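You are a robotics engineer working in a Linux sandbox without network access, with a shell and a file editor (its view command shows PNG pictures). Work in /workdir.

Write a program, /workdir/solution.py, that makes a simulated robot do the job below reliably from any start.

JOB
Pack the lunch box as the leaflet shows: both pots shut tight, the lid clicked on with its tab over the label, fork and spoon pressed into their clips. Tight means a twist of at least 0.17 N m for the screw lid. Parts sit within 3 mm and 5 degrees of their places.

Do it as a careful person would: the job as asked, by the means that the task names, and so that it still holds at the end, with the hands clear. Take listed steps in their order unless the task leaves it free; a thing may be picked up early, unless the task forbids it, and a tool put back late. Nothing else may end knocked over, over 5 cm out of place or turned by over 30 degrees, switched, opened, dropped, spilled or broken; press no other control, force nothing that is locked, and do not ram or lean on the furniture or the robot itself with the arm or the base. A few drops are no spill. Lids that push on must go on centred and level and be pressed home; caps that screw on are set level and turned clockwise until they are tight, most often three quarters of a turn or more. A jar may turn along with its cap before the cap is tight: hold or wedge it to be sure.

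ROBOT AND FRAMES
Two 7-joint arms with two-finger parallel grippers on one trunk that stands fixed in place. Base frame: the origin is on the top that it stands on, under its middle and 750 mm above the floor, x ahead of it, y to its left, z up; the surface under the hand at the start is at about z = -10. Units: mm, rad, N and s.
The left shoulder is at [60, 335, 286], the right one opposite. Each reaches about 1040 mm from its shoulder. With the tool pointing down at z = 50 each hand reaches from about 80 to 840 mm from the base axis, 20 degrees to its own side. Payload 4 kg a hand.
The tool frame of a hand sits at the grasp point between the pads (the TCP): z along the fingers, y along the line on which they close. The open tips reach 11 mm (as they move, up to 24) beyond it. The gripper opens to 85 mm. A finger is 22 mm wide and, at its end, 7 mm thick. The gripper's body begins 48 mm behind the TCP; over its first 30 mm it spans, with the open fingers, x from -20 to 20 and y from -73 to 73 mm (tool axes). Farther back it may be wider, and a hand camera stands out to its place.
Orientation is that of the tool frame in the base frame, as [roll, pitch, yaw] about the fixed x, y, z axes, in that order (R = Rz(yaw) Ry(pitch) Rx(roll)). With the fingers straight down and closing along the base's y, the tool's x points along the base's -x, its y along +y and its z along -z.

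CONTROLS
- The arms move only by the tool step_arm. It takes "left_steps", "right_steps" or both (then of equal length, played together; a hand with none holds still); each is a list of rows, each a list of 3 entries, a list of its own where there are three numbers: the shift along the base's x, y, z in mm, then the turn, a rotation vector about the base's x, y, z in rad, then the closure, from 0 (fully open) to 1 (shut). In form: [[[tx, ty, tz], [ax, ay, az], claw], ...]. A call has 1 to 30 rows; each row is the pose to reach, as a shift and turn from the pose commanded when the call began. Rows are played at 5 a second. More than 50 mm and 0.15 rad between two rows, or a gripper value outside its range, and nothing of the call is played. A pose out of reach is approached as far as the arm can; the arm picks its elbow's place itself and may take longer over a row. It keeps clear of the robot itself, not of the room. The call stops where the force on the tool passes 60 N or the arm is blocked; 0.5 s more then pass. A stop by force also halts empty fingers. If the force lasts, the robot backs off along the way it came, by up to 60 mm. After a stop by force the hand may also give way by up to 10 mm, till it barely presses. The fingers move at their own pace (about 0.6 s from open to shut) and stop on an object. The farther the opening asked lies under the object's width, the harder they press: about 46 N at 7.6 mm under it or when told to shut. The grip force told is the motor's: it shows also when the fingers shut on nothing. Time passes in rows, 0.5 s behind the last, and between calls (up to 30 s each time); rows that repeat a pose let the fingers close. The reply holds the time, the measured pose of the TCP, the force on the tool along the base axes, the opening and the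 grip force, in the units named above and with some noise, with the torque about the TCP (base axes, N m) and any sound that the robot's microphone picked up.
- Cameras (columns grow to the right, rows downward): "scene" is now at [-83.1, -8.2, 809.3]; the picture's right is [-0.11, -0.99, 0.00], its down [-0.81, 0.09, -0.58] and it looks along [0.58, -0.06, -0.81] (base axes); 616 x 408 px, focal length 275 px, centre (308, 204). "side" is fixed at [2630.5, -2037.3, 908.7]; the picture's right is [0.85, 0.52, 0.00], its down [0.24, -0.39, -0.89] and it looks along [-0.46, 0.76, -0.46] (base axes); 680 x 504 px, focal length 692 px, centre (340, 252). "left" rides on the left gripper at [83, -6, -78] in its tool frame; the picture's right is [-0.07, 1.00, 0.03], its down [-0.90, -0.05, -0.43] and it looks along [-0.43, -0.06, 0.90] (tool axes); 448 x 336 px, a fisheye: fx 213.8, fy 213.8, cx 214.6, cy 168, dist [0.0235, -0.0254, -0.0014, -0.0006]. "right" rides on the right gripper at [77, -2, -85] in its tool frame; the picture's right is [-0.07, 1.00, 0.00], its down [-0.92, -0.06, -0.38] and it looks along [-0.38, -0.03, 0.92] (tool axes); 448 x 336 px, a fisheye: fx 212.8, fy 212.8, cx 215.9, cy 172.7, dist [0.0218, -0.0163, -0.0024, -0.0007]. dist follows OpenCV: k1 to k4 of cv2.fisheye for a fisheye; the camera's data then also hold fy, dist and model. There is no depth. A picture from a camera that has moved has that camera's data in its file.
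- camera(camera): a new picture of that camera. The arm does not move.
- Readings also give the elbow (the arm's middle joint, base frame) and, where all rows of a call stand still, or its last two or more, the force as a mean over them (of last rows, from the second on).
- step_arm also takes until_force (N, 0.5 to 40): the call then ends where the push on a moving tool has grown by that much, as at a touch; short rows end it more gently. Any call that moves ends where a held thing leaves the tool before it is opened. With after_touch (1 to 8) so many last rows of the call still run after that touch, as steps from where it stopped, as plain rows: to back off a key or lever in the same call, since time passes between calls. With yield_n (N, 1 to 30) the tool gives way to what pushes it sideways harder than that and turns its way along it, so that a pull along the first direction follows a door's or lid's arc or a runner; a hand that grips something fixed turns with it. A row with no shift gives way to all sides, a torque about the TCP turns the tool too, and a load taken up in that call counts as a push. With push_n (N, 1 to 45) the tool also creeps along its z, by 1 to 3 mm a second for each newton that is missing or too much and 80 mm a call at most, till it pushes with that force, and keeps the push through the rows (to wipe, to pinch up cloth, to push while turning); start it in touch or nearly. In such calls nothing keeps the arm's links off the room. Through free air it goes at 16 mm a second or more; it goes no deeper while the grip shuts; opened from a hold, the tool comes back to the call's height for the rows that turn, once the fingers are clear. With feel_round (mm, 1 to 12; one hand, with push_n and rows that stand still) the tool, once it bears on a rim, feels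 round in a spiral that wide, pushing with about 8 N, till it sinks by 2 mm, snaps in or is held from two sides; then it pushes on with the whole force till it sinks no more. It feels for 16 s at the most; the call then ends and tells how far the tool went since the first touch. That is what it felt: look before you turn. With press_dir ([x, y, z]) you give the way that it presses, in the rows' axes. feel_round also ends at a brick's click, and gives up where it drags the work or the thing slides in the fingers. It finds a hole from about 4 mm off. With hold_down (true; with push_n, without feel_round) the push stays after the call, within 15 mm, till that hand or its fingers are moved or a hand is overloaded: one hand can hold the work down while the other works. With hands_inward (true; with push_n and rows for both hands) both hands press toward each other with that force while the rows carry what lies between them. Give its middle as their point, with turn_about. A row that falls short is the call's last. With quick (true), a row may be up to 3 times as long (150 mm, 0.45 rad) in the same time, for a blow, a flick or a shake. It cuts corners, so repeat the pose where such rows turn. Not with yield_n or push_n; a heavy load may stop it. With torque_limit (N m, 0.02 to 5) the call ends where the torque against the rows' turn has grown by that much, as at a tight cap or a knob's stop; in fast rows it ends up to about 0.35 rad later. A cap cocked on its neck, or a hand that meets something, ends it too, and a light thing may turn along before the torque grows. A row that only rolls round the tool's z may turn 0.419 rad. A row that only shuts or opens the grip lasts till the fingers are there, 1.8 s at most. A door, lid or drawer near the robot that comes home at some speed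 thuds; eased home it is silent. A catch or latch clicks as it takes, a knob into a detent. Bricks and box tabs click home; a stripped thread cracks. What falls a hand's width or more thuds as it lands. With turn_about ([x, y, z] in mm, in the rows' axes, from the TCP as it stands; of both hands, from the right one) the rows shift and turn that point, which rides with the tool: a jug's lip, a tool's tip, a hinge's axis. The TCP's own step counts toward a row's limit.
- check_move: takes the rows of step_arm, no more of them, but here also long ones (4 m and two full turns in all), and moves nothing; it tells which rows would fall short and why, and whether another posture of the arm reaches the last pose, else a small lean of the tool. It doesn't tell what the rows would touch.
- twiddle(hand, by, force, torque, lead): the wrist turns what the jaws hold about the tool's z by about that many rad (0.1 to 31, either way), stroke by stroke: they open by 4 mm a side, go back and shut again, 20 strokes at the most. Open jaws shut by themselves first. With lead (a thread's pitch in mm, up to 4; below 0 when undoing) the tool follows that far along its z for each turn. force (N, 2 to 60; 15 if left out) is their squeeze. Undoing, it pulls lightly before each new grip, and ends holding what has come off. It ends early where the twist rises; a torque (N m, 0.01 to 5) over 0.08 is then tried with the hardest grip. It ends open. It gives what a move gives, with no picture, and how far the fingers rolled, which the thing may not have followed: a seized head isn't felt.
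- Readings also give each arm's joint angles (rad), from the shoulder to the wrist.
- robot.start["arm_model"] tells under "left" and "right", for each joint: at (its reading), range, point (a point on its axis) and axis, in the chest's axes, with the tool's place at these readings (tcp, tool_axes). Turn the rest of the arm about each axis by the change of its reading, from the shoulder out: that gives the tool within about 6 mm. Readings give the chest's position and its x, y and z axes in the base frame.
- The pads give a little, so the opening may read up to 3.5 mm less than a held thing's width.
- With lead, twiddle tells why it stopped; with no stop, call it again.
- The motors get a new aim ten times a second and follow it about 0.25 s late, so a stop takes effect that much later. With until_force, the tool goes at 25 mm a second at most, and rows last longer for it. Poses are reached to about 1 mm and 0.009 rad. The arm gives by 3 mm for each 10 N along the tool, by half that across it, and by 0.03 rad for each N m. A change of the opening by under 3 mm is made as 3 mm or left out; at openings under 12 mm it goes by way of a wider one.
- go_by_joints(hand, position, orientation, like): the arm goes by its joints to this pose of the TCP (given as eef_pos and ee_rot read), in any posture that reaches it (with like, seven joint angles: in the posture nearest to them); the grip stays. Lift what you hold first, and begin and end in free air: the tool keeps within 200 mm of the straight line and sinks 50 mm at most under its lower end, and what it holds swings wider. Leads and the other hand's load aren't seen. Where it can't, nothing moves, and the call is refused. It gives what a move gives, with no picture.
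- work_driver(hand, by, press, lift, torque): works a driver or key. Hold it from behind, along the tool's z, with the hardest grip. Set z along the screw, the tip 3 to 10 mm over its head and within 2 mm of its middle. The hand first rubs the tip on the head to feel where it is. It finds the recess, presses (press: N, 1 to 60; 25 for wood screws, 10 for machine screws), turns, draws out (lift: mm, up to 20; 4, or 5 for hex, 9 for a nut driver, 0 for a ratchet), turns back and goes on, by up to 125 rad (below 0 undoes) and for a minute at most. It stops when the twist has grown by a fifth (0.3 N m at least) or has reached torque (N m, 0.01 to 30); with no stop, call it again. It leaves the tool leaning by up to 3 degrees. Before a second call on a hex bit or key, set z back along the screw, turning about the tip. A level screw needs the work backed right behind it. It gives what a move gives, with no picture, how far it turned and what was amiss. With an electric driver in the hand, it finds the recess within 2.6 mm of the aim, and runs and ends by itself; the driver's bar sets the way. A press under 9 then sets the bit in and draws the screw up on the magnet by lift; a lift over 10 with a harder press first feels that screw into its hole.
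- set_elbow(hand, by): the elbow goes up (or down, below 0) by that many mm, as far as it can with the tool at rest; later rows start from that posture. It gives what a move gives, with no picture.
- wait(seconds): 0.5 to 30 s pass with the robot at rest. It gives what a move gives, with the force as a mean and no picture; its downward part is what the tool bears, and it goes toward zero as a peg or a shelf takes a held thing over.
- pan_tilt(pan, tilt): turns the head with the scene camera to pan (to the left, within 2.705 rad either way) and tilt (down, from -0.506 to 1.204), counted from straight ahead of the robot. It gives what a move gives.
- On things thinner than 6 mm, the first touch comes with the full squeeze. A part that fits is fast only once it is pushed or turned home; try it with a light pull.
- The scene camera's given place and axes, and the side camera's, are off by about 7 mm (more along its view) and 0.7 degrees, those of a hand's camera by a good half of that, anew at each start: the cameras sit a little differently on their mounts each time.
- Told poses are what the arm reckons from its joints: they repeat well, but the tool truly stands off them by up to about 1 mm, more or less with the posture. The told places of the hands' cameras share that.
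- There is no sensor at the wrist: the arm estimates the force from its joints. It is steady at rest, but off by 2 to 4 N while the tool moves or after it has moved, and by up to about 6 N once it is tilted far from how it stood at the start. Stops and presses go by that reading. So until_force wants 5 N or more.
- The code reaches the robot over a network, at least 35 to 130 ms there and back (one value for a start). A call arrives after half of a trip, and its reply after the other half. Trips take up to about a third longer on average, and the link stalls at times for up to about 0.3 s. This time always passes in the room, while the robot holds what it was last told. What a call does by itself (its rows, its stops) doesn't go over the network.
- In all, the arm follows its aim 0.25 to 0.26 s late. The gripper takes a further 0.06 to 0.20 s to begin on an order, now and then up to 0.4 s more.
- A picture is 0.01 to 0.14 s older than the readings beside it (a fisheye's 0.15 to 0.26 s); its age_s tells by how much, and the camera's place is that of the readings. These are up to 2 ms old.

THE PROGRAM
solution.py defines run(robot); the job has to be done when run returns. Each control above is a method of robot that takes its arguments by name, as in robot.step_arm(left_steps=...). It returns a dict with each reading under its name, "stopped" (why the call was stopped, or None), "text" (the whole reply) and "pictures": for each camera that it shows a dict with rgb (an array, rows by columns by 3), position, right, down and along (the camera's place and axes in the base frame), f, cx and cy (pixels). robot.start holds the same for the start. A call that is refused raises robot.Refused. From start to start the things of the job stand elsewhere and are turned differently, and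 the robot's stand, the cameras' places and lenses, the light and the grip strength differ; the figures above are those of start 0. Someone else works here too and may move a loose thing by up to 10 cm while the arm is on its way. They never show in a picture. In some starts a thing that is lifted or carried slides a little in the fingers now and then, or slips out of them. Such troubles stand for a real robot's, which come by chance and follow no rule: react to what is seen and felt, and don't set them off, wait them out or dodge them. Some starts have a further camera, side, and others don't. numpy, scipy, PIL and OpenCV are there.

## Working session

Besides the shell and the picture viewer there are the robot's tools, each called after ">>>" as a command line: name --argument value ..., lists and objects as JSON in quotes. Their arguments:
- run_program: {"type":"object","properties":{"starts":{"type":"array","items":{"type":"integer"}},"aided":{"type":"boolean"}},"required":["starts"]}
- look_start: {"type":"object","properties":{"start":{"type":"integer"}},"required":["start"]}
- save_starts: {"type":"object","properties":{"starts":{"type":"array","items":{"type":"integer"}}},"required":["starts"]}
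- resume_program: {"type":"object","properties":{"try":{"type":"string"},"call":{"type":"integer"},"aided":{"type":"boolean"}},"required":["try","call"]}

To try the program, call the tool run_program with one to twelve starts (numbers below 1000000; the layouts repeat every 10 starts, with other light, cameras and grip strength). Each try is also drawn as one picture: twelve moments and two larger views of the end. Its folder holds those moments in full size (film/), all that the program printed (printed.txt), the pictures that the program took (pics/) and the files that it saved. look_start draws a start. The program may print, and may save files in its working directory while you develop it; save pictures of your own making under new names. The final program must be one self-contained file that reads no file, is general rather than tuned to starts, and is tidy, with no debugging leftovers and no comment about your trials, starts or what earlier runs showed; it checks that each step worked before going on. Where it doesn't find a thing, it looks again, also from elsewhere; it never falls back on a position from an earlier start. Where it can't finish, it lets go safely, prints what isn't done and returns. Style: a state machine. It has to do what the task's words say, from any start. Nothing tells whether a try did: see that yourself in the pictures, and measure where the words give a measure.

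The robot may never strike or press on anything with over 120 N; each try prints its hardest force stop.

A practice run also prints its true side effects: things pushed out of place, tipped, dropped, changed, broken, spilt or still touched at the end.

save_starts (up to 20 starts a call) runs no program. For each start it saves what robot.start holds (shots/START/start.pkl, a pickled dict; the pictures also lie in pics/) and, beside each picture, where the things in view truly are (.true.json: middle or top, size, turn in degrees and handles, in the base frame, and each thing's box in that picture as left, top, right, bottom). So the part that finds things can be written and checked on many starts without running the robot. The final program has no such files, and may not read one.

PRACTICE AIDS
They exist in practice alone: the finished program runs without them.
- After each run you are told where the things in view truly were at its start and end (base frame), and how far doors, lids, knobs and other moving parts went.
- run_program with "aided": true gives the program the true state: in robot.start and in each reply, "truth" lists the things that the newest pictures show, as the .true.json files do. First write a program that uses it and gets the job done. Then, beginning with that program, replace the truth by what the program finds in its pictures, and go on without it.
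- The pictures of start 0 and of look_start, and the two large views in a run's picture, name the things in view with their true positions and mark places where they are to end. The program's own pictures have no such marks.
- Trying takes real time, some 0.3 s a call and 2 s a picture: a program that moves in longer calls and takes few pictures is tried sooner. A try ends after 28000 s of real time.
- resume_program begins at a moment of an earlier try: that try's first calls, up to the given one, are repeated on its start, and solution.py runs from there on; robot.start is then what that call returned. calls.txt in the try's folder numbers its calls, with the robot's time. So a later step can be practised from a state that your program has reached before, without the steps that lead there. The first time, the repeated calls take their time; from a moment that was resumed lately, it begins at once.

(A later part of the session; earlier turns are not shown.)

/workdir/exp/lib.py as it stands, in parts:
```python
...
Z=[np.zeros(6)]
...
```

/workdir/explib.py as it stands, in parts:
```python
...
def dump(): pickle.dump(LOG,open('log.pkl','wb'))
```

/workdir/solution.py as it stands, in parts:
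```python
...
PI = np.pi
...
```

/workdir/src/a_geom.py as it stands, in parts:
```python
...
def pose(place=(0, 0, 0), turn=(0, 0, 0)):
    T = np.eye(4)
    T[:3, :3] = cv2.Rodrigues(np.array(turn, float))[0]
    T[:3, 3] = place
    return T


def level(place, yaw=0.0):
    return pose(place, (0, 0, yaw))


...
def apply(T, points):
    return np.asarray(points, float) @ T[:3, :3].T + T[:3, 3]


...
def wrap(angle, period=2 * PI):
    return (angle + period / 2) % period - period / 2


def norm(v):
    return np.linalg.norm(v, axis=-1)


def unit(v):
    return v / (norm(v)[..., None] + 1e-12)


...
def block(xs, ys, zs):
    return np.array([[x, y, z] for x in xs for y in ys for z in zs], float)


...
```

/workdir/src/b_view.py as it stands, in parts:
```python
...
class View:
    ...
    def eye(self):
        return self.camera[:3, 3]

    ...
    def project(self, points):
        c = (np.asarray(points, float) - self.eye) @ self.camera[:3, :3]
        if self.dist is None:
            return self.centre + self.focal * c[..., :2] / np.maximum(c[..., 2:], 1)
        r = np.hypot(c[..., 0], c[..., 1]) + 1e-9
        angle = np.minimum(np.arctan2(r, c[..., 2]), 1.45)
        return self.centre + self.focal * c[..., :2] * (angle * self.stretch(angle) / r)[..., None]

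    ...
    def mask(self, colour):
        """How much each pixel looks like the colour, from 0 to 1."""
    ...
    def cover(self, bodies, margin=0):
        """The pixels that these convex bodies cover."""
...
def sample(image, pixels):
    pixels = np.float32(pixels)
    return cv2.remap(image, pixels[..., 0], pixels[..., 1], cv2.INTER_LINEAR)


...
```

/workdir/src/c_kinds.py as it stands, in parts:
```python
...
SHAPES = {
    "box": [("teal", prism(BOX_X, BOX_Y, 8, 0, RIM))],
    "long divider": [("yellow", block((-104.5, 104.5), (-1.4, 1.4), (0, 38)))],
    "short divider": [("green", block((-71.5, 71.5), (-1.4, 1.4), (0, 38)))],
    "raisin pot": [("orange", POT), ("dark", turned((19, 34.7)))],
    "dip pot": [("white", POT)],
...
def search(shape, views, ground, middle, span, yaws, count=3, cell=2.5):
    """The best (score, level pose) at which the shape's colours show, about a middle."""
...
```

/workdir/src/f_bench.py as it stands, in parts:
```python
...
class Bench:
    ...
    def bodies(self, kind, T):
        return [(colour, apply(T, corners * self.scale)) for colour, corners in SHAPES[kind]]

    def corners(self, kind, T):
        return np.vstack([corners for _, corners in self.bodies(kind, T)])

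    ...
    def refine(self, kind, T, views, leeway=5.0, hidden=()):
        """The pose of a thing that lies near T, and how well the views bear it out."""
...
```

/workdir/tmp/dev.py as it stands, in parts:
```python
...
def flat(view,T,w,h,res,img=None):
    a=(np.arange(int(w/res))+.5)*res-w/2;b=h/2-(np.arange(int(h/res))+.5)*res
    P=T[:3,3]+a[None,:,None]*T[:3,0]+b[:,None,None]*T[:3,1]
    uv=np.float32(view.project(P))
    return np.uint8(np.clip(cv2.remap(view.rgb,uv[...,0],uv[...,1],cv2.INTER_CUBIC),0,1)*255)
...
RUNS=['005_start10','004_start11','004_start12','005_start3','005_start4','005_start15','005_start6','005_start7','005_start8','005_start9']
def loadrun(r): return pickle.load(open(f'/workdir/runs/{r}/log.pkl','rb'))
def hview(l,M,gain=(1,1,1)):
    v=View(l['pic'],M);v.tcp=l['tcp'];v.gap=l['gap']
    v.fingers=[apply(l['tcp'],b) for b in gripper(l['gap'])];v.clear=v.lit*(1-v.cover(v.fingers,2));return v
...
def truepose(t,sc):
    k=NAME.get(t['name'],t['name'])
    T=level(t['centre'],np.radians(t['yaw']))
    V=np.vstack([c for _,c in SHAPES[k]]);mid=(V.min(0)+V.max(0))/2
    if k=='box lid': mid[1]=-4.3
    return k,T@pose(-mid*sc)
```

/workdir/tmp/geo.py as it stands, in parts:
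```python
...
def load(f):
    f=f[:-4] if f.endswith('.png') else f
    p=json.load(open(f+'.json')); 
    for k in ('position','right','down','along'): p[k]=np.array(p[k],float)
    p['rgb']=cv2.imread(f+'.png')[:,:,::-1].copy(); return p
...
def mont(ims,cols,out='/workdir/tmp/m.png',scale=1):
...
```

View /workdir/tmp/m.png

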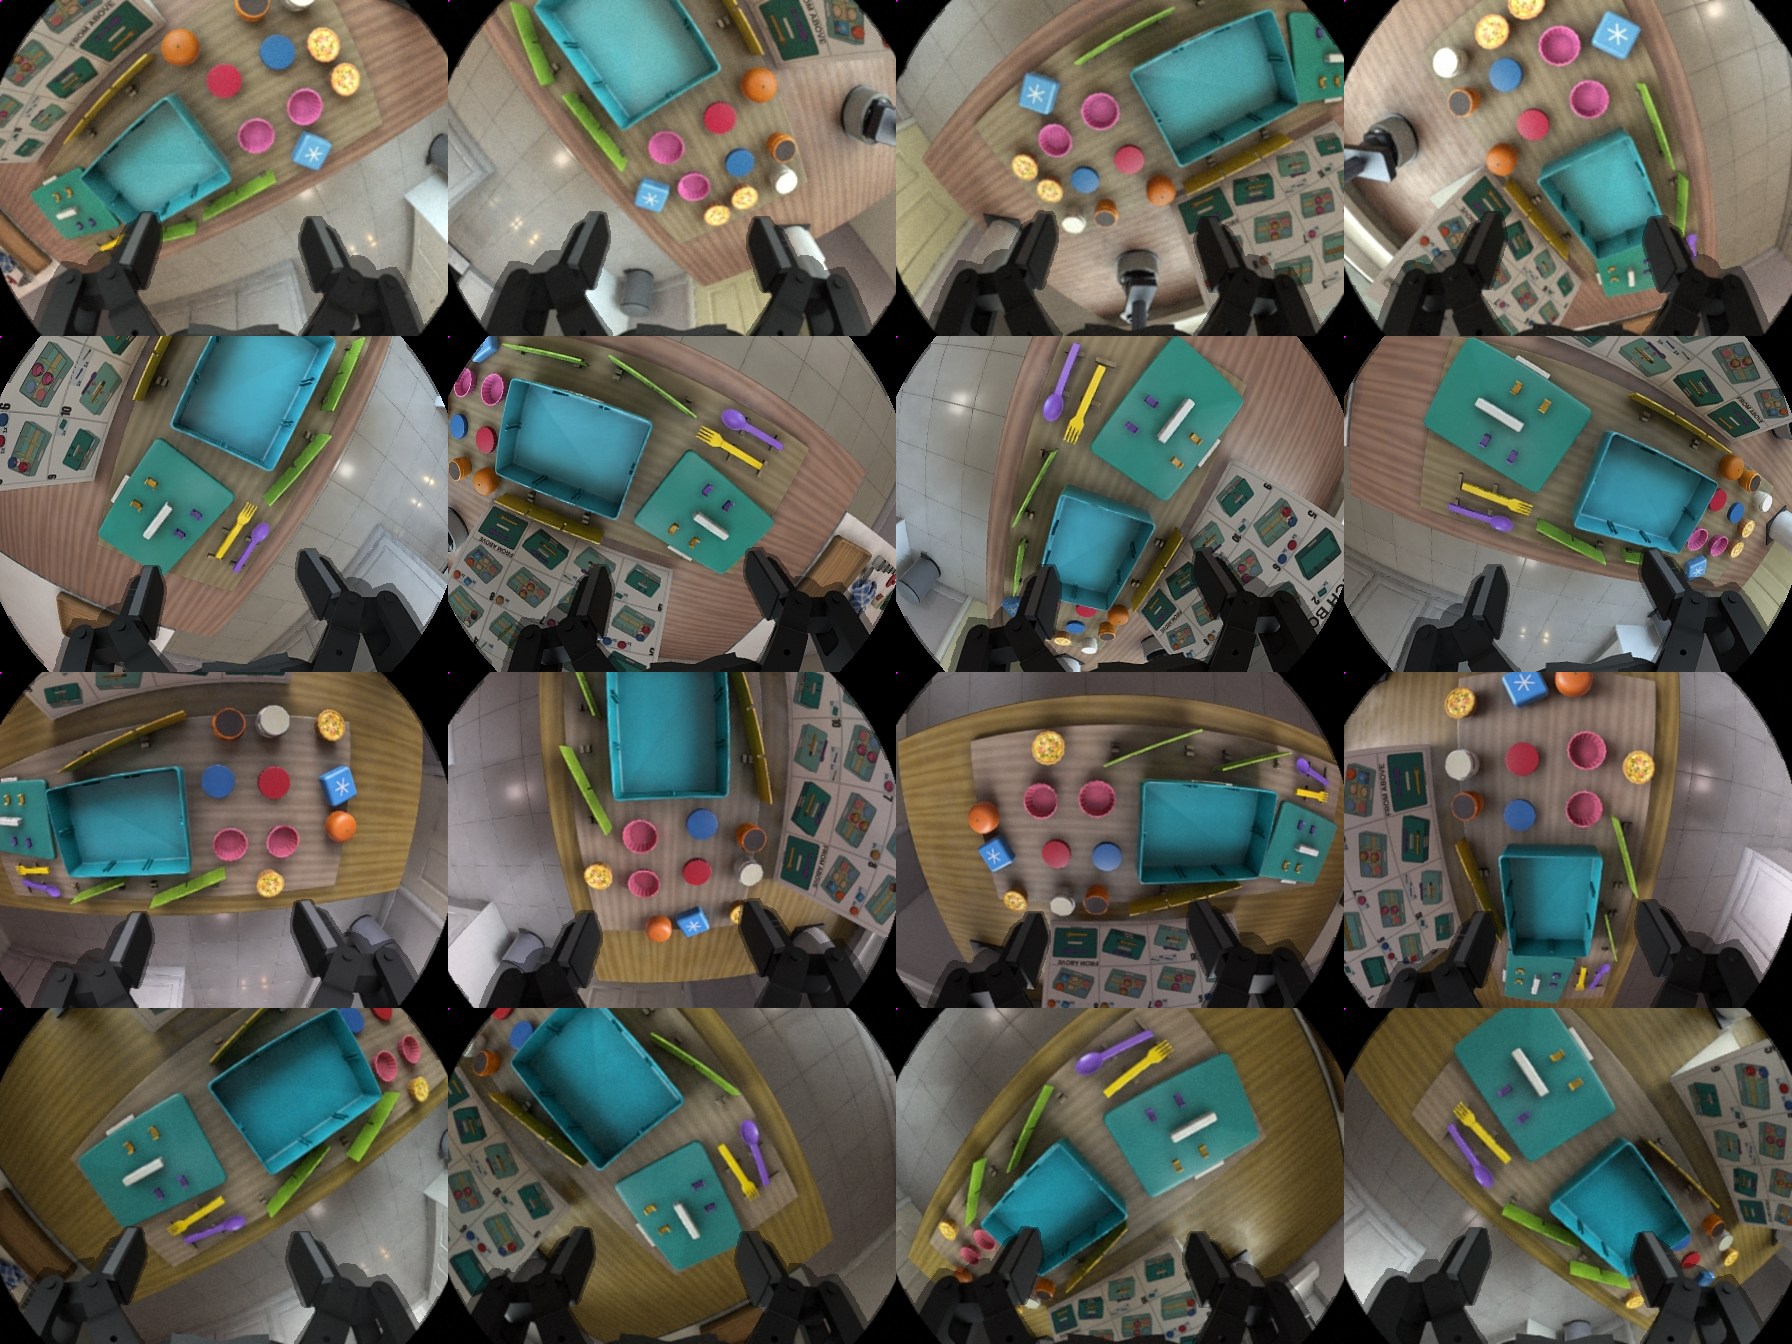

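```bash
cd /workdir/tmp && cat > t11.py <<'E'
from dev import *
import collections
CAL=pickle.load(open('cal2.pkl','rb'));R=collections.defaultdict(list)
t0=time.time()
for r in RUNS:
  D=loadrun(r);b=Bench();b.box=D['box'];b.scale=D['scale']
  V=[]
  for s in('left',):
    LL=[l for l in D['log'] if l['side']==s];V+=[hview(LL[k],CAL[r,s]) for k in (0,1,2,3)]
  TT=[truepose(t,b.scale) for t in D['truth']]
  for kind in list(SHAPES)[3:11]:
    C=[(s,)+b.refine(kind,T,V) for s,T in search(b.bodies(kind,np.eye(4)),V,b.ground,b.box[:3,3],480,np.arange(0,PI,.2) if kind=='ice pack' else [0],4)]
    def who(T):
        k,P=min(TT,key=lambda kp:norm((kp[1]-T)[:2,3]));return k if norm((P-T)[:2,3])<12 else 'none'
    good=sorted([(s,m) for s,T,m in C if who(T)==kind]);n=sum(k==kind for k,_ in TT);bad=max([(s*m*m,s,m,who(T)) for s,T,m in C if who(T)!=kind]+[(0,0,0,'')])
    g=good[0] if len(good)>=n else (0,0)
    R[kind].append('%2d,%2d/%2d,%2d%-4s'%(100*g[0],99*g[1],100*bad[1],99*bad[2],bad[3][:3]))
for k in R: print(f'{k:12s}',' '.join(R[k]))
print((time.time()-t0)/10)
E
python3 t11.py
```

```text
raisin pot   28,72/40,37cle   0, 0/29,29cle   0, 0/31,38cle  37,67/38,31cle  28,58/25,17non  32,70/41,27cle   0, 0/22,18non  39,64/31,30cle  34,49/36,39cle  25,58/37,37cle 
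dip pot      48,88/51,39non  51,33/41,34non  54,50/30,37non  59,59/36,23non  46,44/26,29non   0, 0/26,27non  56,61/42,26non   0, 0/25,27non  60,54/30,25non  70,72/34,19non 
screw lid    59,79/61,76bak   1,74/ 8, 6non  81,93/33,26bak   6,20/ 9, 0non   4,88/ 0, 0     91,90/86,59bak  77,91/29,38bak  91,96/51,44bak   7,97/ 0, 0      5,96/ 5,18non 
snap lid     80,83/47,35ice   2,72/ 0, 0     79,80/53,40ice  91,86/ 8,24ice   7,94/ 7, 0non   3,76/ 0, 0     85,90/24,34ice   5,76/ 0, 0      5,89/10,37ice   3,38/ 0, 0    
baking cup   37,84/ 6,11non   7,16/58,30scr  84,74/53,32scr  81,95/40,25scr  70,57/32,29scr   9,32/ 7, 6non   6,21/ 6, 0non  37,70/ 9, 5non   5,79/ 4,11non  84,91/48,23scr 
quiche       81,93/54,50cle   0, 0/87,57cle  56,82/42,40non  46,78/37,63rai  43,89/86,46cle  66,80/65,46cle   0, 0/25,49rai   0, 0/43,48rai  53,74/34,38cle  60,94/43,62rai 
clementine   90,94/26,44rai  56,82/ 7,21rai  64,88/ 9,31rai  68,82/18,37rai  82,98/ 6,30rai  87,94/52,41qui  35,77/ 7,23rai  68,83/24,42rai  60,73/10,26rai  63,85/21,36rai 
ice pack     90,98/47,22sna  84,90/60,18sna  92,94/61,21sna  82,96/63,19sna  93,97/68,16sna  76,99/57,18sna  87,97/60,20sna  68,90/59,15sna  83,94/65,19sna  31,86/58,17sna 
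1.2985788106918335
```

```bash
cd /workdir/tmp && cat > t12.py <<'E'
from dev import *
import collections
CAL=pickle.load(open('cal2.pkl','rb'));R=collections.defaultdict(list)
for r in RUNS:
  D=loadrun(r);b=Bench();b.box=D['box'];b.scale=D['scale']
  TT=[truepose(t,b.scale) for t in D['truth']]+[('box',b.box)]
  for s in('left',):
    LL=[l for l in D['log'] if l['side']==s];V=[hview(LL[k],CAL[r,s]) for k in (0,1,2,3)]
    seen=set()
    for k,T in TT:
        if k in seen: continue
        seen.add(k);px=[]
        for v in V:
            B=b.bodies(k,T);m=v.cover([B[0][1]],-2)*(v.clear>.9)
            if k=='raisin pot':
                m=v.cover([B[0][1]],-1)*(v.clear>.9)*(1-v.cover([B[1][1]],1))
            px.append(v.rgb[m>0])
        px=np.vstack(px)
        if not len(px): R[k].append(' '*9);continue
        h=cv2.cvtColor(np.median(px,0)[None,None],cv2.COLOR_RGB2HSV)[0,0]
        R[k].append('%3d,%2d,%2d'%(h[0],h[1]*99,h[2]*99))
    px=np.vstack([sample(v.rgb,v.project(apply(b.box,[(x,y,0) for x in range(130,320,10) for y in range(-100,100,10)]))[None])[0] for v in V])
    h=cv2.cvtColor(np.median(px,0)[None,None],cv2.COLOR_RGB2HSV)[0,0];R['board'].append('%3d,%2d,%2d'%(h[0],h[1]*99,h[2]*99))
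for k in R: print(f'{k:14s}','  '.join(R[k]))
E
python3 t12.py
```

```text
long divider    44,95,41   44,81,39   48,84,23   38,80,41   50,88,22   41,96,47   43,74,30   44,83,45   54,93,27   42,91,36
short divider   83,78,43   86,62,55   78,65,36   77,65,67   91,69,56   67,74,47   83,60,26   77,60,36   85,73,36   82,73,54
dip pot         43,21,84   66, 7,97   38,10,69   47, 5,93   97,11,80   36,23,94  110, 2,92   37,25,74   55,13,71   58,13,99
raisin pot      25,89,53   26,76,51   23,87,34   23,85,65   18,79,27   19,83,63   29,83,45   26,82,49   18,73,37   30,87,62
baking cup     354,53,54  331,52,67  344,55,54  330,50,54  325,51,55    0,61,62  346,50,62  354,51,44  339,62,52  340,54,68
quiche          34,67,76   42,45,97   39,58,86   32,56,84   47,59,82   31,65,81   40,41,93   36,55,78   43,55,72   40,58,92
clementine      27,86,82   26,74,77   21,74,78   26,91,82   29,91,69   24,92,86   17,68,78   22,77,69   20,81,68   21,91,90
ice pack       208,62,72  201,47,86  211,63,81  201,58,98  198,61,88  201,42,71  205,52,90  198,40,61  203,50,77  190,41,97
snap lid       221,56,57  207,60,68  216,63,56  216,70,87  212,74,68  217,53,59  218,67,80  218,55,56  213,65,64  210,63,81
screw lid        8,77,62  349,66,74  352,70,61  354,71,76  354,75,71    3,73,72    0,68,75    2,77,69  359,75,74  352,71,87
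box lid        183,44,44  161,55,50  177,55,43  178,60,61  172,69,46  159,36,48  182,64,46  171,49,43  172,59,35  166,59,57
fork            46,76,87   47,82,93   48,85,89   54,73,99   45,71,82   47,68,92              39,70,85   41,75,79   49,75,99
spoon          272,45,65  272,40,69  264,53,68  269,53,85  266,45,54  291,43,57             289,38,57  271,48,48  277,44,69
box            188,54,45  182,49,59  189,66,47  189,63,62  173,75,48  173,45,40  187,55,49  179,40,43  171,59,41  171,54,57
board           26,36,37   24,27,51    5,23,48   17,24,47   35,15,38   21,40,41   19,21,56   23,36,42   19,31,47   16,31,62
```

```bash
cd /workdir/tmp && cat > t13.py <<'E'
from dev import *
CAL=pickle.load(open('cal2.pkl','rb'));ims=[]
for r in RUNS:
  D=loadrun(r);b=Bench();b.box=D['box'];b.scale=D['scale']
  LL=[l for l in D['log'] if l['side']=='left'];v=hview(LL[2],CAL[r,'left'])
  T=b.box@pose((230,0,30))
  im=flat(v,T,260,320,1.6);ims.append(im)
  rgb=v.rgb
  for cs in (('orange','crust','dark'),('white','white','white')):
      M=np.dstack([v.mask(c) for c in cs]);v.rgb=M;ims.append(flat(v,T,260,320,1.6));v.rgb=rgb
mont([ims[3*i+j] for j in range(3) for i in range(10)],10)
E
python3 t13.py
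```

```text
(no output)
```

View /workdir/tmp/m.png

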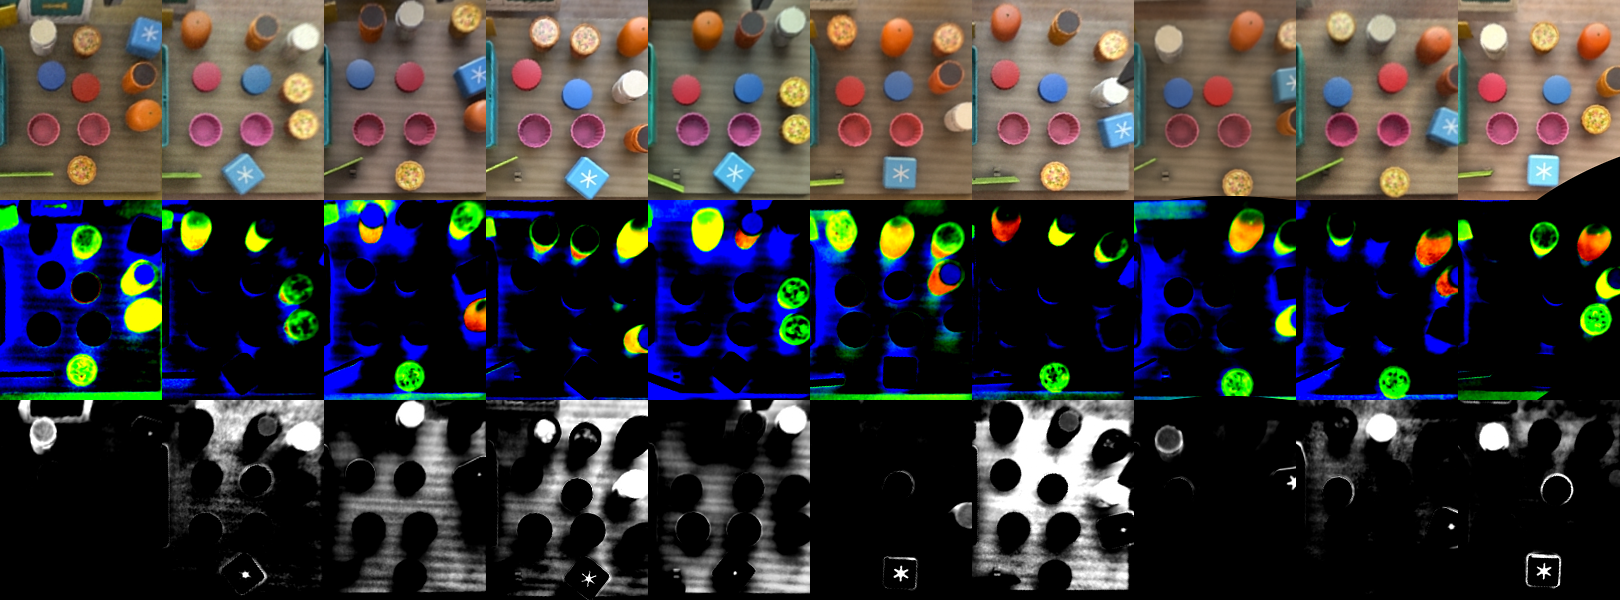

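```bash
cd /workdir/tmp && cat > t14.py <<'E'
from dev import *
import collections
CAL=pickle.load(open('cal2.pkl','rb'));X={}
def lc(c): c=np.log(np.maximum(c,.01));return np.array([c[0]-c[1],c[2]-c[1],c[1]])
for r in RUNS:
  D=loadrun(r);b=Bench();b.box=D['box'];b.scale=D['scale']
  TT=[truepose(t,b.scale) for t in D['truth']]+[('box',b.box)]
  for s in('left','right'):
    LL=[l for l in D['log'] if l['side']==s]
    for n in range(8):
      v=hview(LL[n],CAL[r,s]);row={}
      for k,T in TT:
        if k in row or unit(v.eye-T[:3,3])[2]<.6: continue
        B=b.bodies(k,T);m=v.cover([B[0][1]],-2)*(v.clear>.9)
        if k=='raisin pot':
            m2=v.cover([B[1][1]],-2)*(v.clear>.9)
            if m2.sum()>30: row['raisins']=np.median(v.rgb[m2>0],0)
            m=v.cover([B[0][1]],-1)*(v.clear>.9)*(1-v.cover([B[1][1]],1))
        if k=='box lid':
            m2=v.cover([B[1][1]],-2)*(v.clear>.9)
            if m2.sum()>30: row['bar']=np.median(v.rgb[m2>0],0)
        if m.sum()>30: row[k]=np.median(v.rgb[m>0],0)
      m=v.cover([apply(b.box,block((-300,300),(-140,140),(0,)))])*(1-v.cover([b.corners(k,T) for k,T in TT],3))*(v.clear>.9)
      row['board']=np.median(v.rgb[m>0],0)
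      m=v.cover(v.fingers,-4)*(v.lit>.9);row['grip']=np.mean(v.rgb[m>0],0)
      row['all']=np.mean(v.rgb[v.lit>.9],0)
      X[r,s,n]={k:lc(c) for k,c in row.items()}
pickle.dump(X,open('X.pkl','wb'))
for r in RUNS[:4]:
  for k in('board','box','grip','all'):
    print(r,k,' | '.join('%5.2f %5.2f %5.2f'%tuple(X[r,'left',n][k]) for n in range(8) if k in X[r,'left',n]))
K=sorted({k for x in X.values() for k in x})
Y={(r,s):{k:np.mean([X[r,s,n][k] for n in range(4) if k in X[r,s,n]],0) for k in K if any(k in X[r,s,n] for n in range(4))} for r in RUNS for s in('left','right')}
for name,f in dict(none=lambda y:0,board=lambda y:y['board'],box=lambda y:y['box'],grip=lambda y:y['grip'],bb=lambda y:(y['board']+y['box'])/2,bbg=lambda y:(y['board']+y['box']+y['grip'])/3,bg=lambda y:(y['board']+y['grip'])/2).items():
    print(name,' '.join('%s %s'%(k[:6],np.std([y[k]-f(y) for y in Y.values() if k in y],0)) for k in ('dip pot','bar','raisins','quiche','baking cup','ice pack','board','box')))
for k in K: print(k,np.mean([y[k] for y in Y.values() if k in y],0))
E
python3 t14.py
```

```text
005_start10 board  0.14 -0.30 -1.16 |  0.14 -0.30 -1.24 |  0.14 -0.28 -1.17 |  0.15 -0.27 -1.11 |  0.13 -0.29 -1.34 |  0.13 -0.30 -1.18 |  0.15 -0.32 -1.29 |  0.18 -0.35 -1.50
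005_start10 box -0.45  0.05 -0.70 | -0.66  0.08 -0.84 | -0.78  0.08 -0.98 | -0.67  0.08 -0.92 | -0.78  0.08 -1.05 | -0.91  0.08 -1.05 | -1.05  0.10 -1.09 | -0.77  0.08 -1.03
005_start10 grip  0.00 -0.02 -1.46 |  0.06 -0.08 -1.81 |  0.04 -0.06 -1.83 |  0.07 -0.10 -1.75 |  0.06 -0.13 -1.93 |  0.05 -0.08 -1.81 |  0.05 -0.09 -1.88 |  0.01 -0.04 -1.65
005_start10 all  0.04 -0.18 -0.94 |  0.03 -0.14 -0.97 |  0.06 -0.24 -1.03 |  0.05 -0.14 -0.88 | -0.13 -0.13 -1.07 | -0.11 -0.17 -1.14 | -0.15 -0.11 -1.08 | -0.10 -0.13 -1.15
004_start11 board  0.12 -0.25 -0.82 |  0.10 -0.23 -0.83 |  0.10 -0.24 -0.91 |  0.11 -0.22 -0.75 |  0.10 -0.24 -1.06 |  0.12 -0.33 -1.15 |  0.09 -0.25 -1.03 |  0.10 -0.25 -0.99
004_start11 box -0.65  0.01 -0.54 | -0.58  0.02 -0.43 | -0.66  0.01 -0.64 | -0.72  0.01 -0.56 | -0.75  0.03 -0.78 | -0.67  0.02 -0.62 | -0.86  0.04 -0.75 | -0.69  0.03 -0.69
004_start11 grip -0.02 -0.04 -1.25 | -0.03 -0.05 -1.33 |  0.04 -0.09 -1.76 |  0.04 -0.09 -1.72 | -0.00 -0.12 -2.06 |  0.03 -0.10 -1.73 | -0.05 -0.05 -1.66 | -0.06 -0.04 -1.49
004_start11 all  0.02 -0.13 -0.75 |  0.01 -0.11 -0.69 | -0.00 -0.13 -0.84 |  0.04 -0.12 -0.74 | -0.17 -0.13 -1.03 | -0.19 -0.12 -0.85 | -0.19 -0.12 -0.93 | -0.15 -0.11 -0.88
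004_start12 board  0.13 -0.10 -1.03 |  0.12 -0.09 -1.01 |  0.13 -0.09 -1.00 |  0.14 -0.09 -0.96 |  0.12 -0.10 -1.15 |  0.16 -0.15 -1.29 |  0.12 -0.09 -0.92 |  0.12 -0.11 -1.21
004_start12 box -0.92  0.11 -0.79 | -1.04  0.12 -0.76 | -1.03  0.10 -0.93 | -1.02  0.10 -1.00 | -1.12  0.11 -0.96 | -0.96  0.11 -0.90 | -1.24  0.12 -0.90 | -1.06  0.11 -0.93
004_start12 grip  0.01  0.05 -1.19 |  0.04  0.02 -1.84 |  0.07  0.00 -1.90 |  0.05  0.01 -1.90 |  0.02 -0.04 -2.11 |  0.03 -0.03 -1.82 |  0.02  0.02 -1.78 | -0.01  0.05 -1.41
004_start12 all  0.04 -0.09 -0.97 |  0.02 -0.06 -0.97 |  0.06 -0.13 -1.13 |  0.05 -0.06 -0.99 | -0.22 -0.05 -1.13 | -0.18 -0.08 -1.09 | -0.20 -0.04 -0.99 | -0.17 -0.04 -1.08
005_start3 board  0.13 -0.19 -0.97 |  0.12 -0.18 -0.97 |  0.12 -0.18 -0.90 |  0.12 -0.19 -0.95 |  0.10 -0.16 -1.05 |  0.15 -0.29 -1.17 |  0.12 -0.20 -1.02 |  0.08 -0.19 -1.16
005_start3 box -0.69  0.10 -0.50 | -0.85  0.11 -0.58 | -0.98  0.11 -0.61 | -0.97  0.11 -0.64 | -1.03  0.12 -0.73 | -0.94  0.13 -0.77 | -1.27  0.13 -0.71 | -1.04  0.12 -0.61
005_start3 grip -0.03  0.07 -1.17 |  0.09 -0.05 -1.72 |  0.07 -0.02 -1.67 |  0.00  0.04 -1.49 | -0.01 -0.00 -1.74 |  0.05 -0.04 -1.79 |  0.05 -0.05 -1.88 | -0.04  0.06 -1.26
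005_start3 all  0.01 -0.07 -0.76 |  0.02 -0.07 -0.88 |  0.02 -0.09 -0.85 |  0.01 -0.05 -0.80 | -0.27 -0.04 -0.86 | -0.23 -0.07 -0.99 | -0.28 -0.05 -0.92 | -0.24 -0.02 -0.80
none dip po [0.06 0.06 0.32] bar [0.05 0.05 0.12] raisin [0.07 0.05 0.26] quiche [0.08 0.13 0.21] baking [0.11 0.17 0.17] ice pa [0.1  0.1  0.19] board [0.06 0.07 0.16] box [0.27 0.08 0.12]
board dip po [0.05 0.05 0.26] bar [0.03 0.04 0.16] raisin [0.05 0.04 0.16] quiche [0.07 0.14 0.17] baking [0.1  0.15 0.13] ice pa [0.08 0.11 0.11] board [0. 0. 0.] box [0.25 0.1  0.12]
box dip po [0.25 0.08 0.26] bar [0.26 0.07 0.12] raisin [0.26 0.07 0.19] quiche [0.24 0.14 0.19] baking [0.3  0.2  0.13] ice pa [0.23 0.08 0.14] board [0.25 0.1  0.12] box [0. 0. 0.]
grip dip po [0.04 0.03 0.24] bar [0.02 0.02 0.12] raisin [0.05 0.02 0.2 ] quiche [0.06 0.13 0.18] baking [0.11 0.15 0.14] ice pa [0.08 0.08 0.12] board [0.02 0.04 0.12] box [0.25 0.08 0.11]
bb dip po [0.14 0.04 0.25] bar [0.13 0.03 0.12] raisin [0.14 0.04 0.17] quiche [0.14 0.13 0.17] baking [0.19 0.17 0.11] ice pa [0.11 0.08 0.11] board [0.13 0.05 0.06] box [0.13 0.05 0.06]
bbg dip po [0.1  0.04 0.25] bar [0.09 0.03 0.11] raisin [0.1  0.04 0.17] quiche [0.1  0.13 0.17] baking [0.15 0.16 0.12] ice pa [0.08 0.08 0.1 ] board [0.09 0.04 0.07] box [0.17 0.06 0.07]
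bg dip po [0.04 0.04 0.25] bar [0.03 0.03 0.13] raisin [0.05 0.03 0.17] quiche [0.07 0.13 0.17] baking [0.1  0.14 0.12] ice pa [0.08 0.09 0.09] board [0.01 0.02 0.06] box [0.25 0.09 0.1 ]
all [ 0.02 -0.12 -0.91]
baking cup [ 0.81  0.3  -1.36]
bar [ 0.02 -0.04 -0.19]
board [ 0.14 -0.19 -0.99]
box [-0.91  0.04 -0.77]
box lid [-0.84 -0.04 -0.7 ]
clementine [ 0.7  -1.35 -0.95]
dip pot [ 0.05 -0.1  -0.33]
fork [ 0.17 -1.12 -0.25]
grip [ 0.04 -0.03 -1.59]
ice pack [-0.54  0.24 -0.43]
long divider [ 0.23 -1.91 -1.33]
quiche [ 0.25 -0.64 -0.46]
raisin pot [ 0.69 -1.16 -1.43]
raisins [ 0.15 -0.04 -1.38]
screw lid [ 1.11  0.04 -1.54]
short divider [-0.27 -1.17 -0.75]
snap lid [-0.57  0.48 -0.86]
spoon [ 0.38  0.61 -0.97]
```

>>> save_starts --starts '[100,101,102,103,104,105,106,107,108,109,110,111,112,113,114,115,116,117,118,119]'

```text
shots/100: start.pkl, pics/000_scene.true.json, pics/000_right.true.json, pics/000_left.true.json, pics/000_side.true.json
shots/101: start.pkl, pics/000_scene.true.json, pics/000_right.true.json, pics/000_left.true.json, pics/000_side.true.json
shots/102: start.pkl, pics/000_scene.true.json, pics/000_right.true.json, pics/000_left.true.json, pics/000_side.true.json
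shots/103: start.pkl, pics/000_scene.true.json, pics/000_right.true.json, pics/000_left.true.json, pics/000_side.true.json
shots/104: start.pkl, pics/000_scene.true.json, pics/000_right.true.json, pics/000_left.true.json, pics/000_side.true.json
shots/105: start.pkl, pics/000_scene.true.json, pics/000_right.true.json, pics/000_left.true.json, pics/000_side.true.json
shots/106: start.pkl, pics/000_scene.true.json, pics/000_right.true.json, pics/000_left.true.json, pics/000_side.true.json
shots/107: start.pkl, pics/000_scene.true.json, pics/000_right.true.json, pics/000_left.true.json, pics/000_side.true.json
shots/108: start.pkl, pics/000_scene.true.json, pics/000_right.true.json, pics/000_left.true.json, pics/000_side.true.json
shots/109: start.pkl, pics/000_scene.true.json, pics/000_right.true.json, pics/000_left.true.json, pics/000_side.true.json
shots/110: start.pkl, pics/000_scene.true.json, pics/000_right.true.json, pics/000_left.true.json, pics/000_side.true.json
shots/111: start.pkl, pics/000_scene.true.json, pics/000_right.true.json, pics/000_left.true.json, pics/000_side.true.json
shots/112: start.pkl, pics/000_scene.true.json, pics/000_right.true.json, pics/000_left.true.json, pics/000_side.true.json
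shots/113: start.pkl, pics/000_scene.true.json, pics/000_right.true.json, pics/000_left.true.json, pics/000_side.true.json
shots/114: start.pkl, pics/000_scene.true.json, pics/000_right.true.json, pics/000_left.true.json, pics/000_side.true.json
shots/115: start.pkl, pics/000_scene.true.json, pics/000_right.true.json, pics/000_left.true.json, pics/000_side.true.json
shots/116: start.pkl, pics/000_scene.true.json, pics/000_right.true.json, pics/000_left.true.json, pics/000_side.true.json
shots/117: start.pkl, pics/000_scene.true.json, pics/000_right.true.json, pics/000_left.true.json, pics/000_side.true.json
shots/118: start.pkl, pics/000_scene.true.json, pics/000_right.true.json, pics/000_left.true.json, pics/000_side.true.json
shots/119: start.pkl, pics/000_scene.true.json, pics/000_right.true.json, pics/000_left.true.json, pics/000_side.true.json
```

>>> save_starts --starts '[120,121,122,123,124,125,126,127,128,129,130,131,132,133,134,135,136,137,138,139]'

```text
shots/120: start.pkl, pics/000_scene.true.json, pics/000_right.true.json, pics/000_left.true.json, pics/000_side.true.json
shots/121: start.pkl, pics/000_scene.true.json, pics/000_right.true.json, pics/000_left.true.json, pics/000_side.true.json
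shots/122: start.pkl, pics/000_scene.true.json, pics/000_right.true.json, pics/000_left.true.json, pics/000_side.true.json
shots/123: start.pkl, pics/000_scene.true.json, pics/000_right.true.json, pics/000_left.true.json, pics/000_side.true.json
shots/124: start.pkl, pics/000_scene.true.json, pics/000_right.true.json, pics/000_left.true.json, pics/000_side.true.json
shots/125: start.pkl, pics/000_scene.true.json, pics/000_right.true.json, pics/000_left.true.json, pics/000_side.true.json
shots/126: start.pkl, pics/000_scene.true.json, pics/000_right.true.json, pics/000_left.true.json, pics/000_side.true.json
shots/127: start.pkl, pics/000_scene.true.json, pics/000_right.true.json, pics/000_left.true.json, pics/000_side.true.json
shots/128: start.pkl, pics/000_scene.true.json, pics/000_right.true.json, pics/000_left.true.json, pics/000_side.true.json
shots/129: start.pkl, pics/000_scene.true.json, pics/000_right.true.json, pics/000_left.true.json, pics/000_side.true.json
shots/130: start.pkl, pics/000_scene.true.json, pics/000_right.true.json, pics/000_left.true.json, pics/000_side.true.json
shots/131: start.pkl, pics/000_scene.true.json, pics/000_right.true.json, pics/000_left.true.json, pics/000_side.true.json
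shots/132: start.pkl, pics/000_scene.true.json, pics/000_right.true.json, pics/000_left.true.json, pics/000_side.true.json
shots/133: start.pkl, pics/000_scene.true.json, pics/000_right.true.json, pics/000_left.true.json, pics/000_side.true.json
shots/134: start.pkl, pics/000_scene.true.json, pics/000_right.true.json, pics/000_left.true.json, pics/000_side.true.json
shots/135: start.pkl, pics/000_scene.true.json, pics/000_right.true.json, pics/000_left.true.json, pics/000_side.true.json
shots/136: start.pkl, pics/000_scene.true.json, pics/000_right.true.json, pics/000_left.true.json, pics/000_side.true.json
shots/137: start.pkl, pics/000_scene.true.json, pics/000_right.true.json, pics/000_left.true.json, pics/000_side.true.json
shots/138: start.pkl, pics/000_scene.true.json, pics/000_right.true.json, pics/000_left.true.json, pics/000_side.true.json
shots/139: start.pkl, pics/000_scene.true.json, pics/000_right.true.json, pics/000_left.true.json, pics/000_side.true.json
```

>>> save_starts --starts '[140,141,142,143,144,145,146,147,148,149,150,151,152,153,154,155,156,157,158,159]'

```text
shots/140: start.pkl, pics/000_scene.true.json, pics/000_right.true.json, pics/000_left.true.json, pics/000_side.true.json
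shots/141: start.pkl, pics/000_scene.true.json, pics/000_right.true.json, pics/000_left.true.json, pics/000_side.true.json
shots/142: start.pkl, pics/000_scene.true.json, pics/000_right.true.json, pics/000_left.true.json, pics/000_side.true.json
shots/143: start.pkl, pics/000_scene.true.json, pics/000_right.true.json, pics/000_left.true.json, pics/000_side.true.json
shots/144: start.pkl, pics/000_scene.true.json, pics/000_right.true.json, pics/000_left.true.json, pics/000_side.true.json
shots/145: start.pkl, pics/000_scene.true.json, pics/000_right.true.json, pics/000_left.true.json, pics/000_side.true.json
shots/146: start.pkl, pics/000_scene.true.json, pics/000_right.true.json, pics/000_left.true.json, pics/000_side.true.json
shots/147: start.pkl, pics/000_scene.true.json, pics/000_right.true.json, pics/000_left.true.json, pics/000_side.true.json
shots/148: start.pkl, pics/000_scene.true.json, pics/000_right.true.json, pics/000_left.true.json, pics/000_side.true.json
shots/149: start.pkl, pics/000_scene.true.json, pics/000_right.true.json, pics/000_left.true.json, pics/000_side.true.json
shots/150: start.pkl, pics/000_scene.true.json, pics/000_right.true.json, pics/000_left.true.json, pics/000_side.true.json
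shots/151: start.pkl, pics/000_scene.true.json, pics/000_right.true.json, pics/000_left.true.json, pics/000_side.true.json
shots/152: start.pkl, pics/000_scene.true.json, pics/000_right.true.json, pics/000_left.true.json, pics/000_side.true.json
shots/153: start.pkl, pics/000_scene.true.json, pics/000_right.true.json, pics/000_left.true.json, pics/000_side.true.json
shots/154: start.pkl, pics/000_scene.true.json, pics/000_right.true.json, pics/000_left.true.json, pics/000_side.true.json
shots/155: start.pkl, pics/000_scene.true.json, pics/000_right.true.json, pics/000_left.true.json, pics/000_side.true.json
shots/156: start.pkl, pics/000_scene.true.json, pics/000_right.true.json, pics/000_left.true.json, pics/000_side.true.json
shots/157: start.pkl, pics/000_scene.true.json, pics/000_right.true.json, pics/000_left.true.json, pics/000_side.true.json
shots/158: start.pkl, pics/000_scene.true.json, pics/000_right.true.json, pics/000_left.true.json, pics/000_side.true.json
shots/159: start.pkl, pics/000_scene.true.json, pics/000_right.true.json, pics/000_left.true.json, pics/000_side.true.json
```

```bash
cd /workdir/tmp && ls ../shots | wc -l && cat > shots.py <<'E'
from dev import *
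STARTS=sorted(int(s.split('/')[-1]) for s in glob.glob('/workdir/shots/*'))
def shot(n):
    S=pickle.load(open(f'/workdir/shots/{n}/start.pkl','rb'))
    T={}
    for c in('scene','left','right','side'):
        try: J=json.load(open(f'/workdir/shots/{n}/pics/000_{c}.true.json'))
        except FileNotFoundError: continue
        for t in (J if isinstance(J,list) else J['things']): T[t['name'],tuple(t['centre'])]=t
    T=list(T.values())
    lid=[t for t in T if t['name']=='lunch box lid'][0];sc=lid['size'][0]/223
    cups=[t for t in T if t['name']=='baking cup'];cup=min(cups,key=lambda t:norm(np.array(t['centre'])-lid['centre']))
    a=np.radians(cup['yaw']);bx=apply(level(cup['centre'],a),np.array([-169.5,45.1,0])*sc);bx[2]=lid['foot_top_z'][0]
    b=Bench();b.box=level(bx,a);b.scale=sc
    return S,b,[truepose(t,sc) for t in T]
def sview(S,s):
    tcp=pose(S[s+'_eef_pos'],Rotation.from_euler('xyz',S[s+'_ee_rot']).as_rotvec())
    return hview(dict(pic=S['pictures'][s],tcp=tcp,gap=S[s+'_finger_gap']),np.eye(4))
E
cat > t15.py <<'E'
from shots import *
import collections
A=collections.defaultdict(list);B0=collections.defaultdict(list)
for n in STARTS:
  S,b,TT=shot(n);TT=TT+[('box',b.box)]
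  for s in('left','right'):
      v=sview(S,s);row=[]
      m=v.cover(v.fingers,-6)*(v.lit>.9);g=np.mean(v.rgb[m>0],0);g=g[1]/g
      for k,T in TT:
        if unit(v.eye-T[:3,3])[2]<.7: continue
        B=b.bodies(k,T);m=v.cover([B[0][1]],-2)*(v.clear>.9)
        if k=='raisin pot':
            m2=v.cover([B[1][1]],-3)*(v.clear>.9)
            if m2.sum()>30: row.append(('raisins',np.median(v.rgb[m2>0],0)))
            m=v.cover([B[0][1]],-1)*(v.clear>.9)*(1-v.cover([B[1][1]],1))
        if k=='box lid':
            m2=v.cover([B[1][1]],-2)*(v.clear>.9)
            if m2.sum()>30: row.append(('bar',np.median(v.rgb[m2>0],0)))
        if m.sum()>30:
            px=v.rgb[m>0]
            if 'divider' in k or k in('fork','spoon','raisin pot'):
                sat=1-px.min(1)/(px.max(1)+1e-6);px=px[sat>=np.percentile(sat,70)]
            row.append((k,np.median(px,0)))
      m=v.cover([apply(b.box,block((-300,300),(-140,140),(0,)))])*(1-v.cover([b.corners(k,T) for k,T in TT],3))*(v.clear>.9)
      if m.sum()>200: row.append(('board',np.median(v.rgb[m>0],0)))
      for k,c in row:
          A[k].append(cv2.cvtColor(np.float32(c*g)[None,None],cv2.COLOR_RGB2HSV)[0,0]);B0[k].append(cv2.cvtColor(np.float32(c)[None,None],cv2.COLOR_RGB2HSV)[0,0])
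for k in A:
    out=''
    for Z in(B0,A):
        X=np.array(Z[k]);h0=np.degrees(np.angle(np.exp(1j*np.radians(X[:,0])).mean()))%360;X[:,0]=h0+wrap(X[:,0]-h0,360);X[:,1:]*=100
        out+=' || '+' '.join(str(np.percentile(X[:,i],[0,5,50,95,100]).round().astype(int)) for i in range(2 if Z is B0 else 3))
    print(f'{k:14s}{len(X):4d}',out)
E
python3 t15.py
```

```text
80
long divider    69  || [27 34 43 53 69] [ 59  64  81  96 100] || [33 37 45 52 72] [ 59  62  81  96 100] [16 20 36 66 72]
short divider  224  || [ 64  70  82  90 103] [52 58 71 82 98] || [ 69  77  83  89 104] [51 58 71 81 98] [ 17  26  48  72 100]
dip pot        126  || [-80  12  41  81 203] [ 0  5 14 25 29] || [-76  29  50 128 190] [ 1  4 12 22 26] [ 47  57  84 100 104]
raisins         89  || [-37 -19  10  23  34] [ 4 11 23 33 41] || [-15  -5   9  19  29] [ 8 11 20 29 41] [18 21 26 35 38]
raisin pot      66  || [14 17 25 31 32] [ 50  69  83  95 100] || [15 18 27 32 36] [ 46  68  82  95 100] [32 36 54 79 95]
baking cup     296  || [313 328 343 354 362] [29 48 55 63 70] || [315 331 341 352 360] [31 47 54 61 68] [ 40  48  61  75 103]
quiche         235  || [26 30 38 46 55] [ 5 50 59 70 77] || [-89  32  39  47  51] [ 1 47 57 69 75] [ 49  66  81  94 101]
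clementine     130  || [13 16 25 31 43] [57 67 81 92 97] || [16 17 25 31 41] [54 68 80 92 97] [ 38  64  81  97 104]
ice pack       108  || [180 191 204 214 215] [ 7 39 50 61 66] || [190 195 203 211 215] [ 6 43 52 62 64] [ 64  72  89 102 111]
snap lid       150  || [194 211 218 225 229] [36 46 62 71 78] || [195 211 217 224 226] [42 50 64 72 79] [ 46  54  72  92 103]
screw lid      154  || [-14  -9   0  12  16] [40 57 76 91 96] || [-14 -10   0  12  15] [42 56 76 90 96] [ 40  58  74  94 106]
box            153  || [153 165 182 192 199] [35 42 59 72 81] || [163 171 183 191 197] [39 45 60 73 80] [28 36 49 64 94]
board          160  || [ 8 16 30 44 56] [14 18 29 39 49] || [21 25 32 41 47] [12 18 27 35 41] [23 31 43 57 78]
bar             80  || [-120  -74   54  193  212] [ 0  1  5 17 32] || [-91  31  59 201 244] [ 1  2  7 14 28] [ 45  62  88 104 111]
box lid         80  || [158 162 179 190 193] [41 45 54 65 76] || [161 168 177 190 194] [44 46 55 67 76] [30 40 54 75 97]
fork            75  || [34 37 46 55 70] [37 51 70 82 90] || [37 39 47 55 68] [38 51 69 83 89] [ 37  51  87 103 108]
spoon           64  || [261 266 274 291 300] [32 37 45 53 54] || [264 267 274 281 293] [36 38 45 52 55] [34 39 61 85 99]
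```

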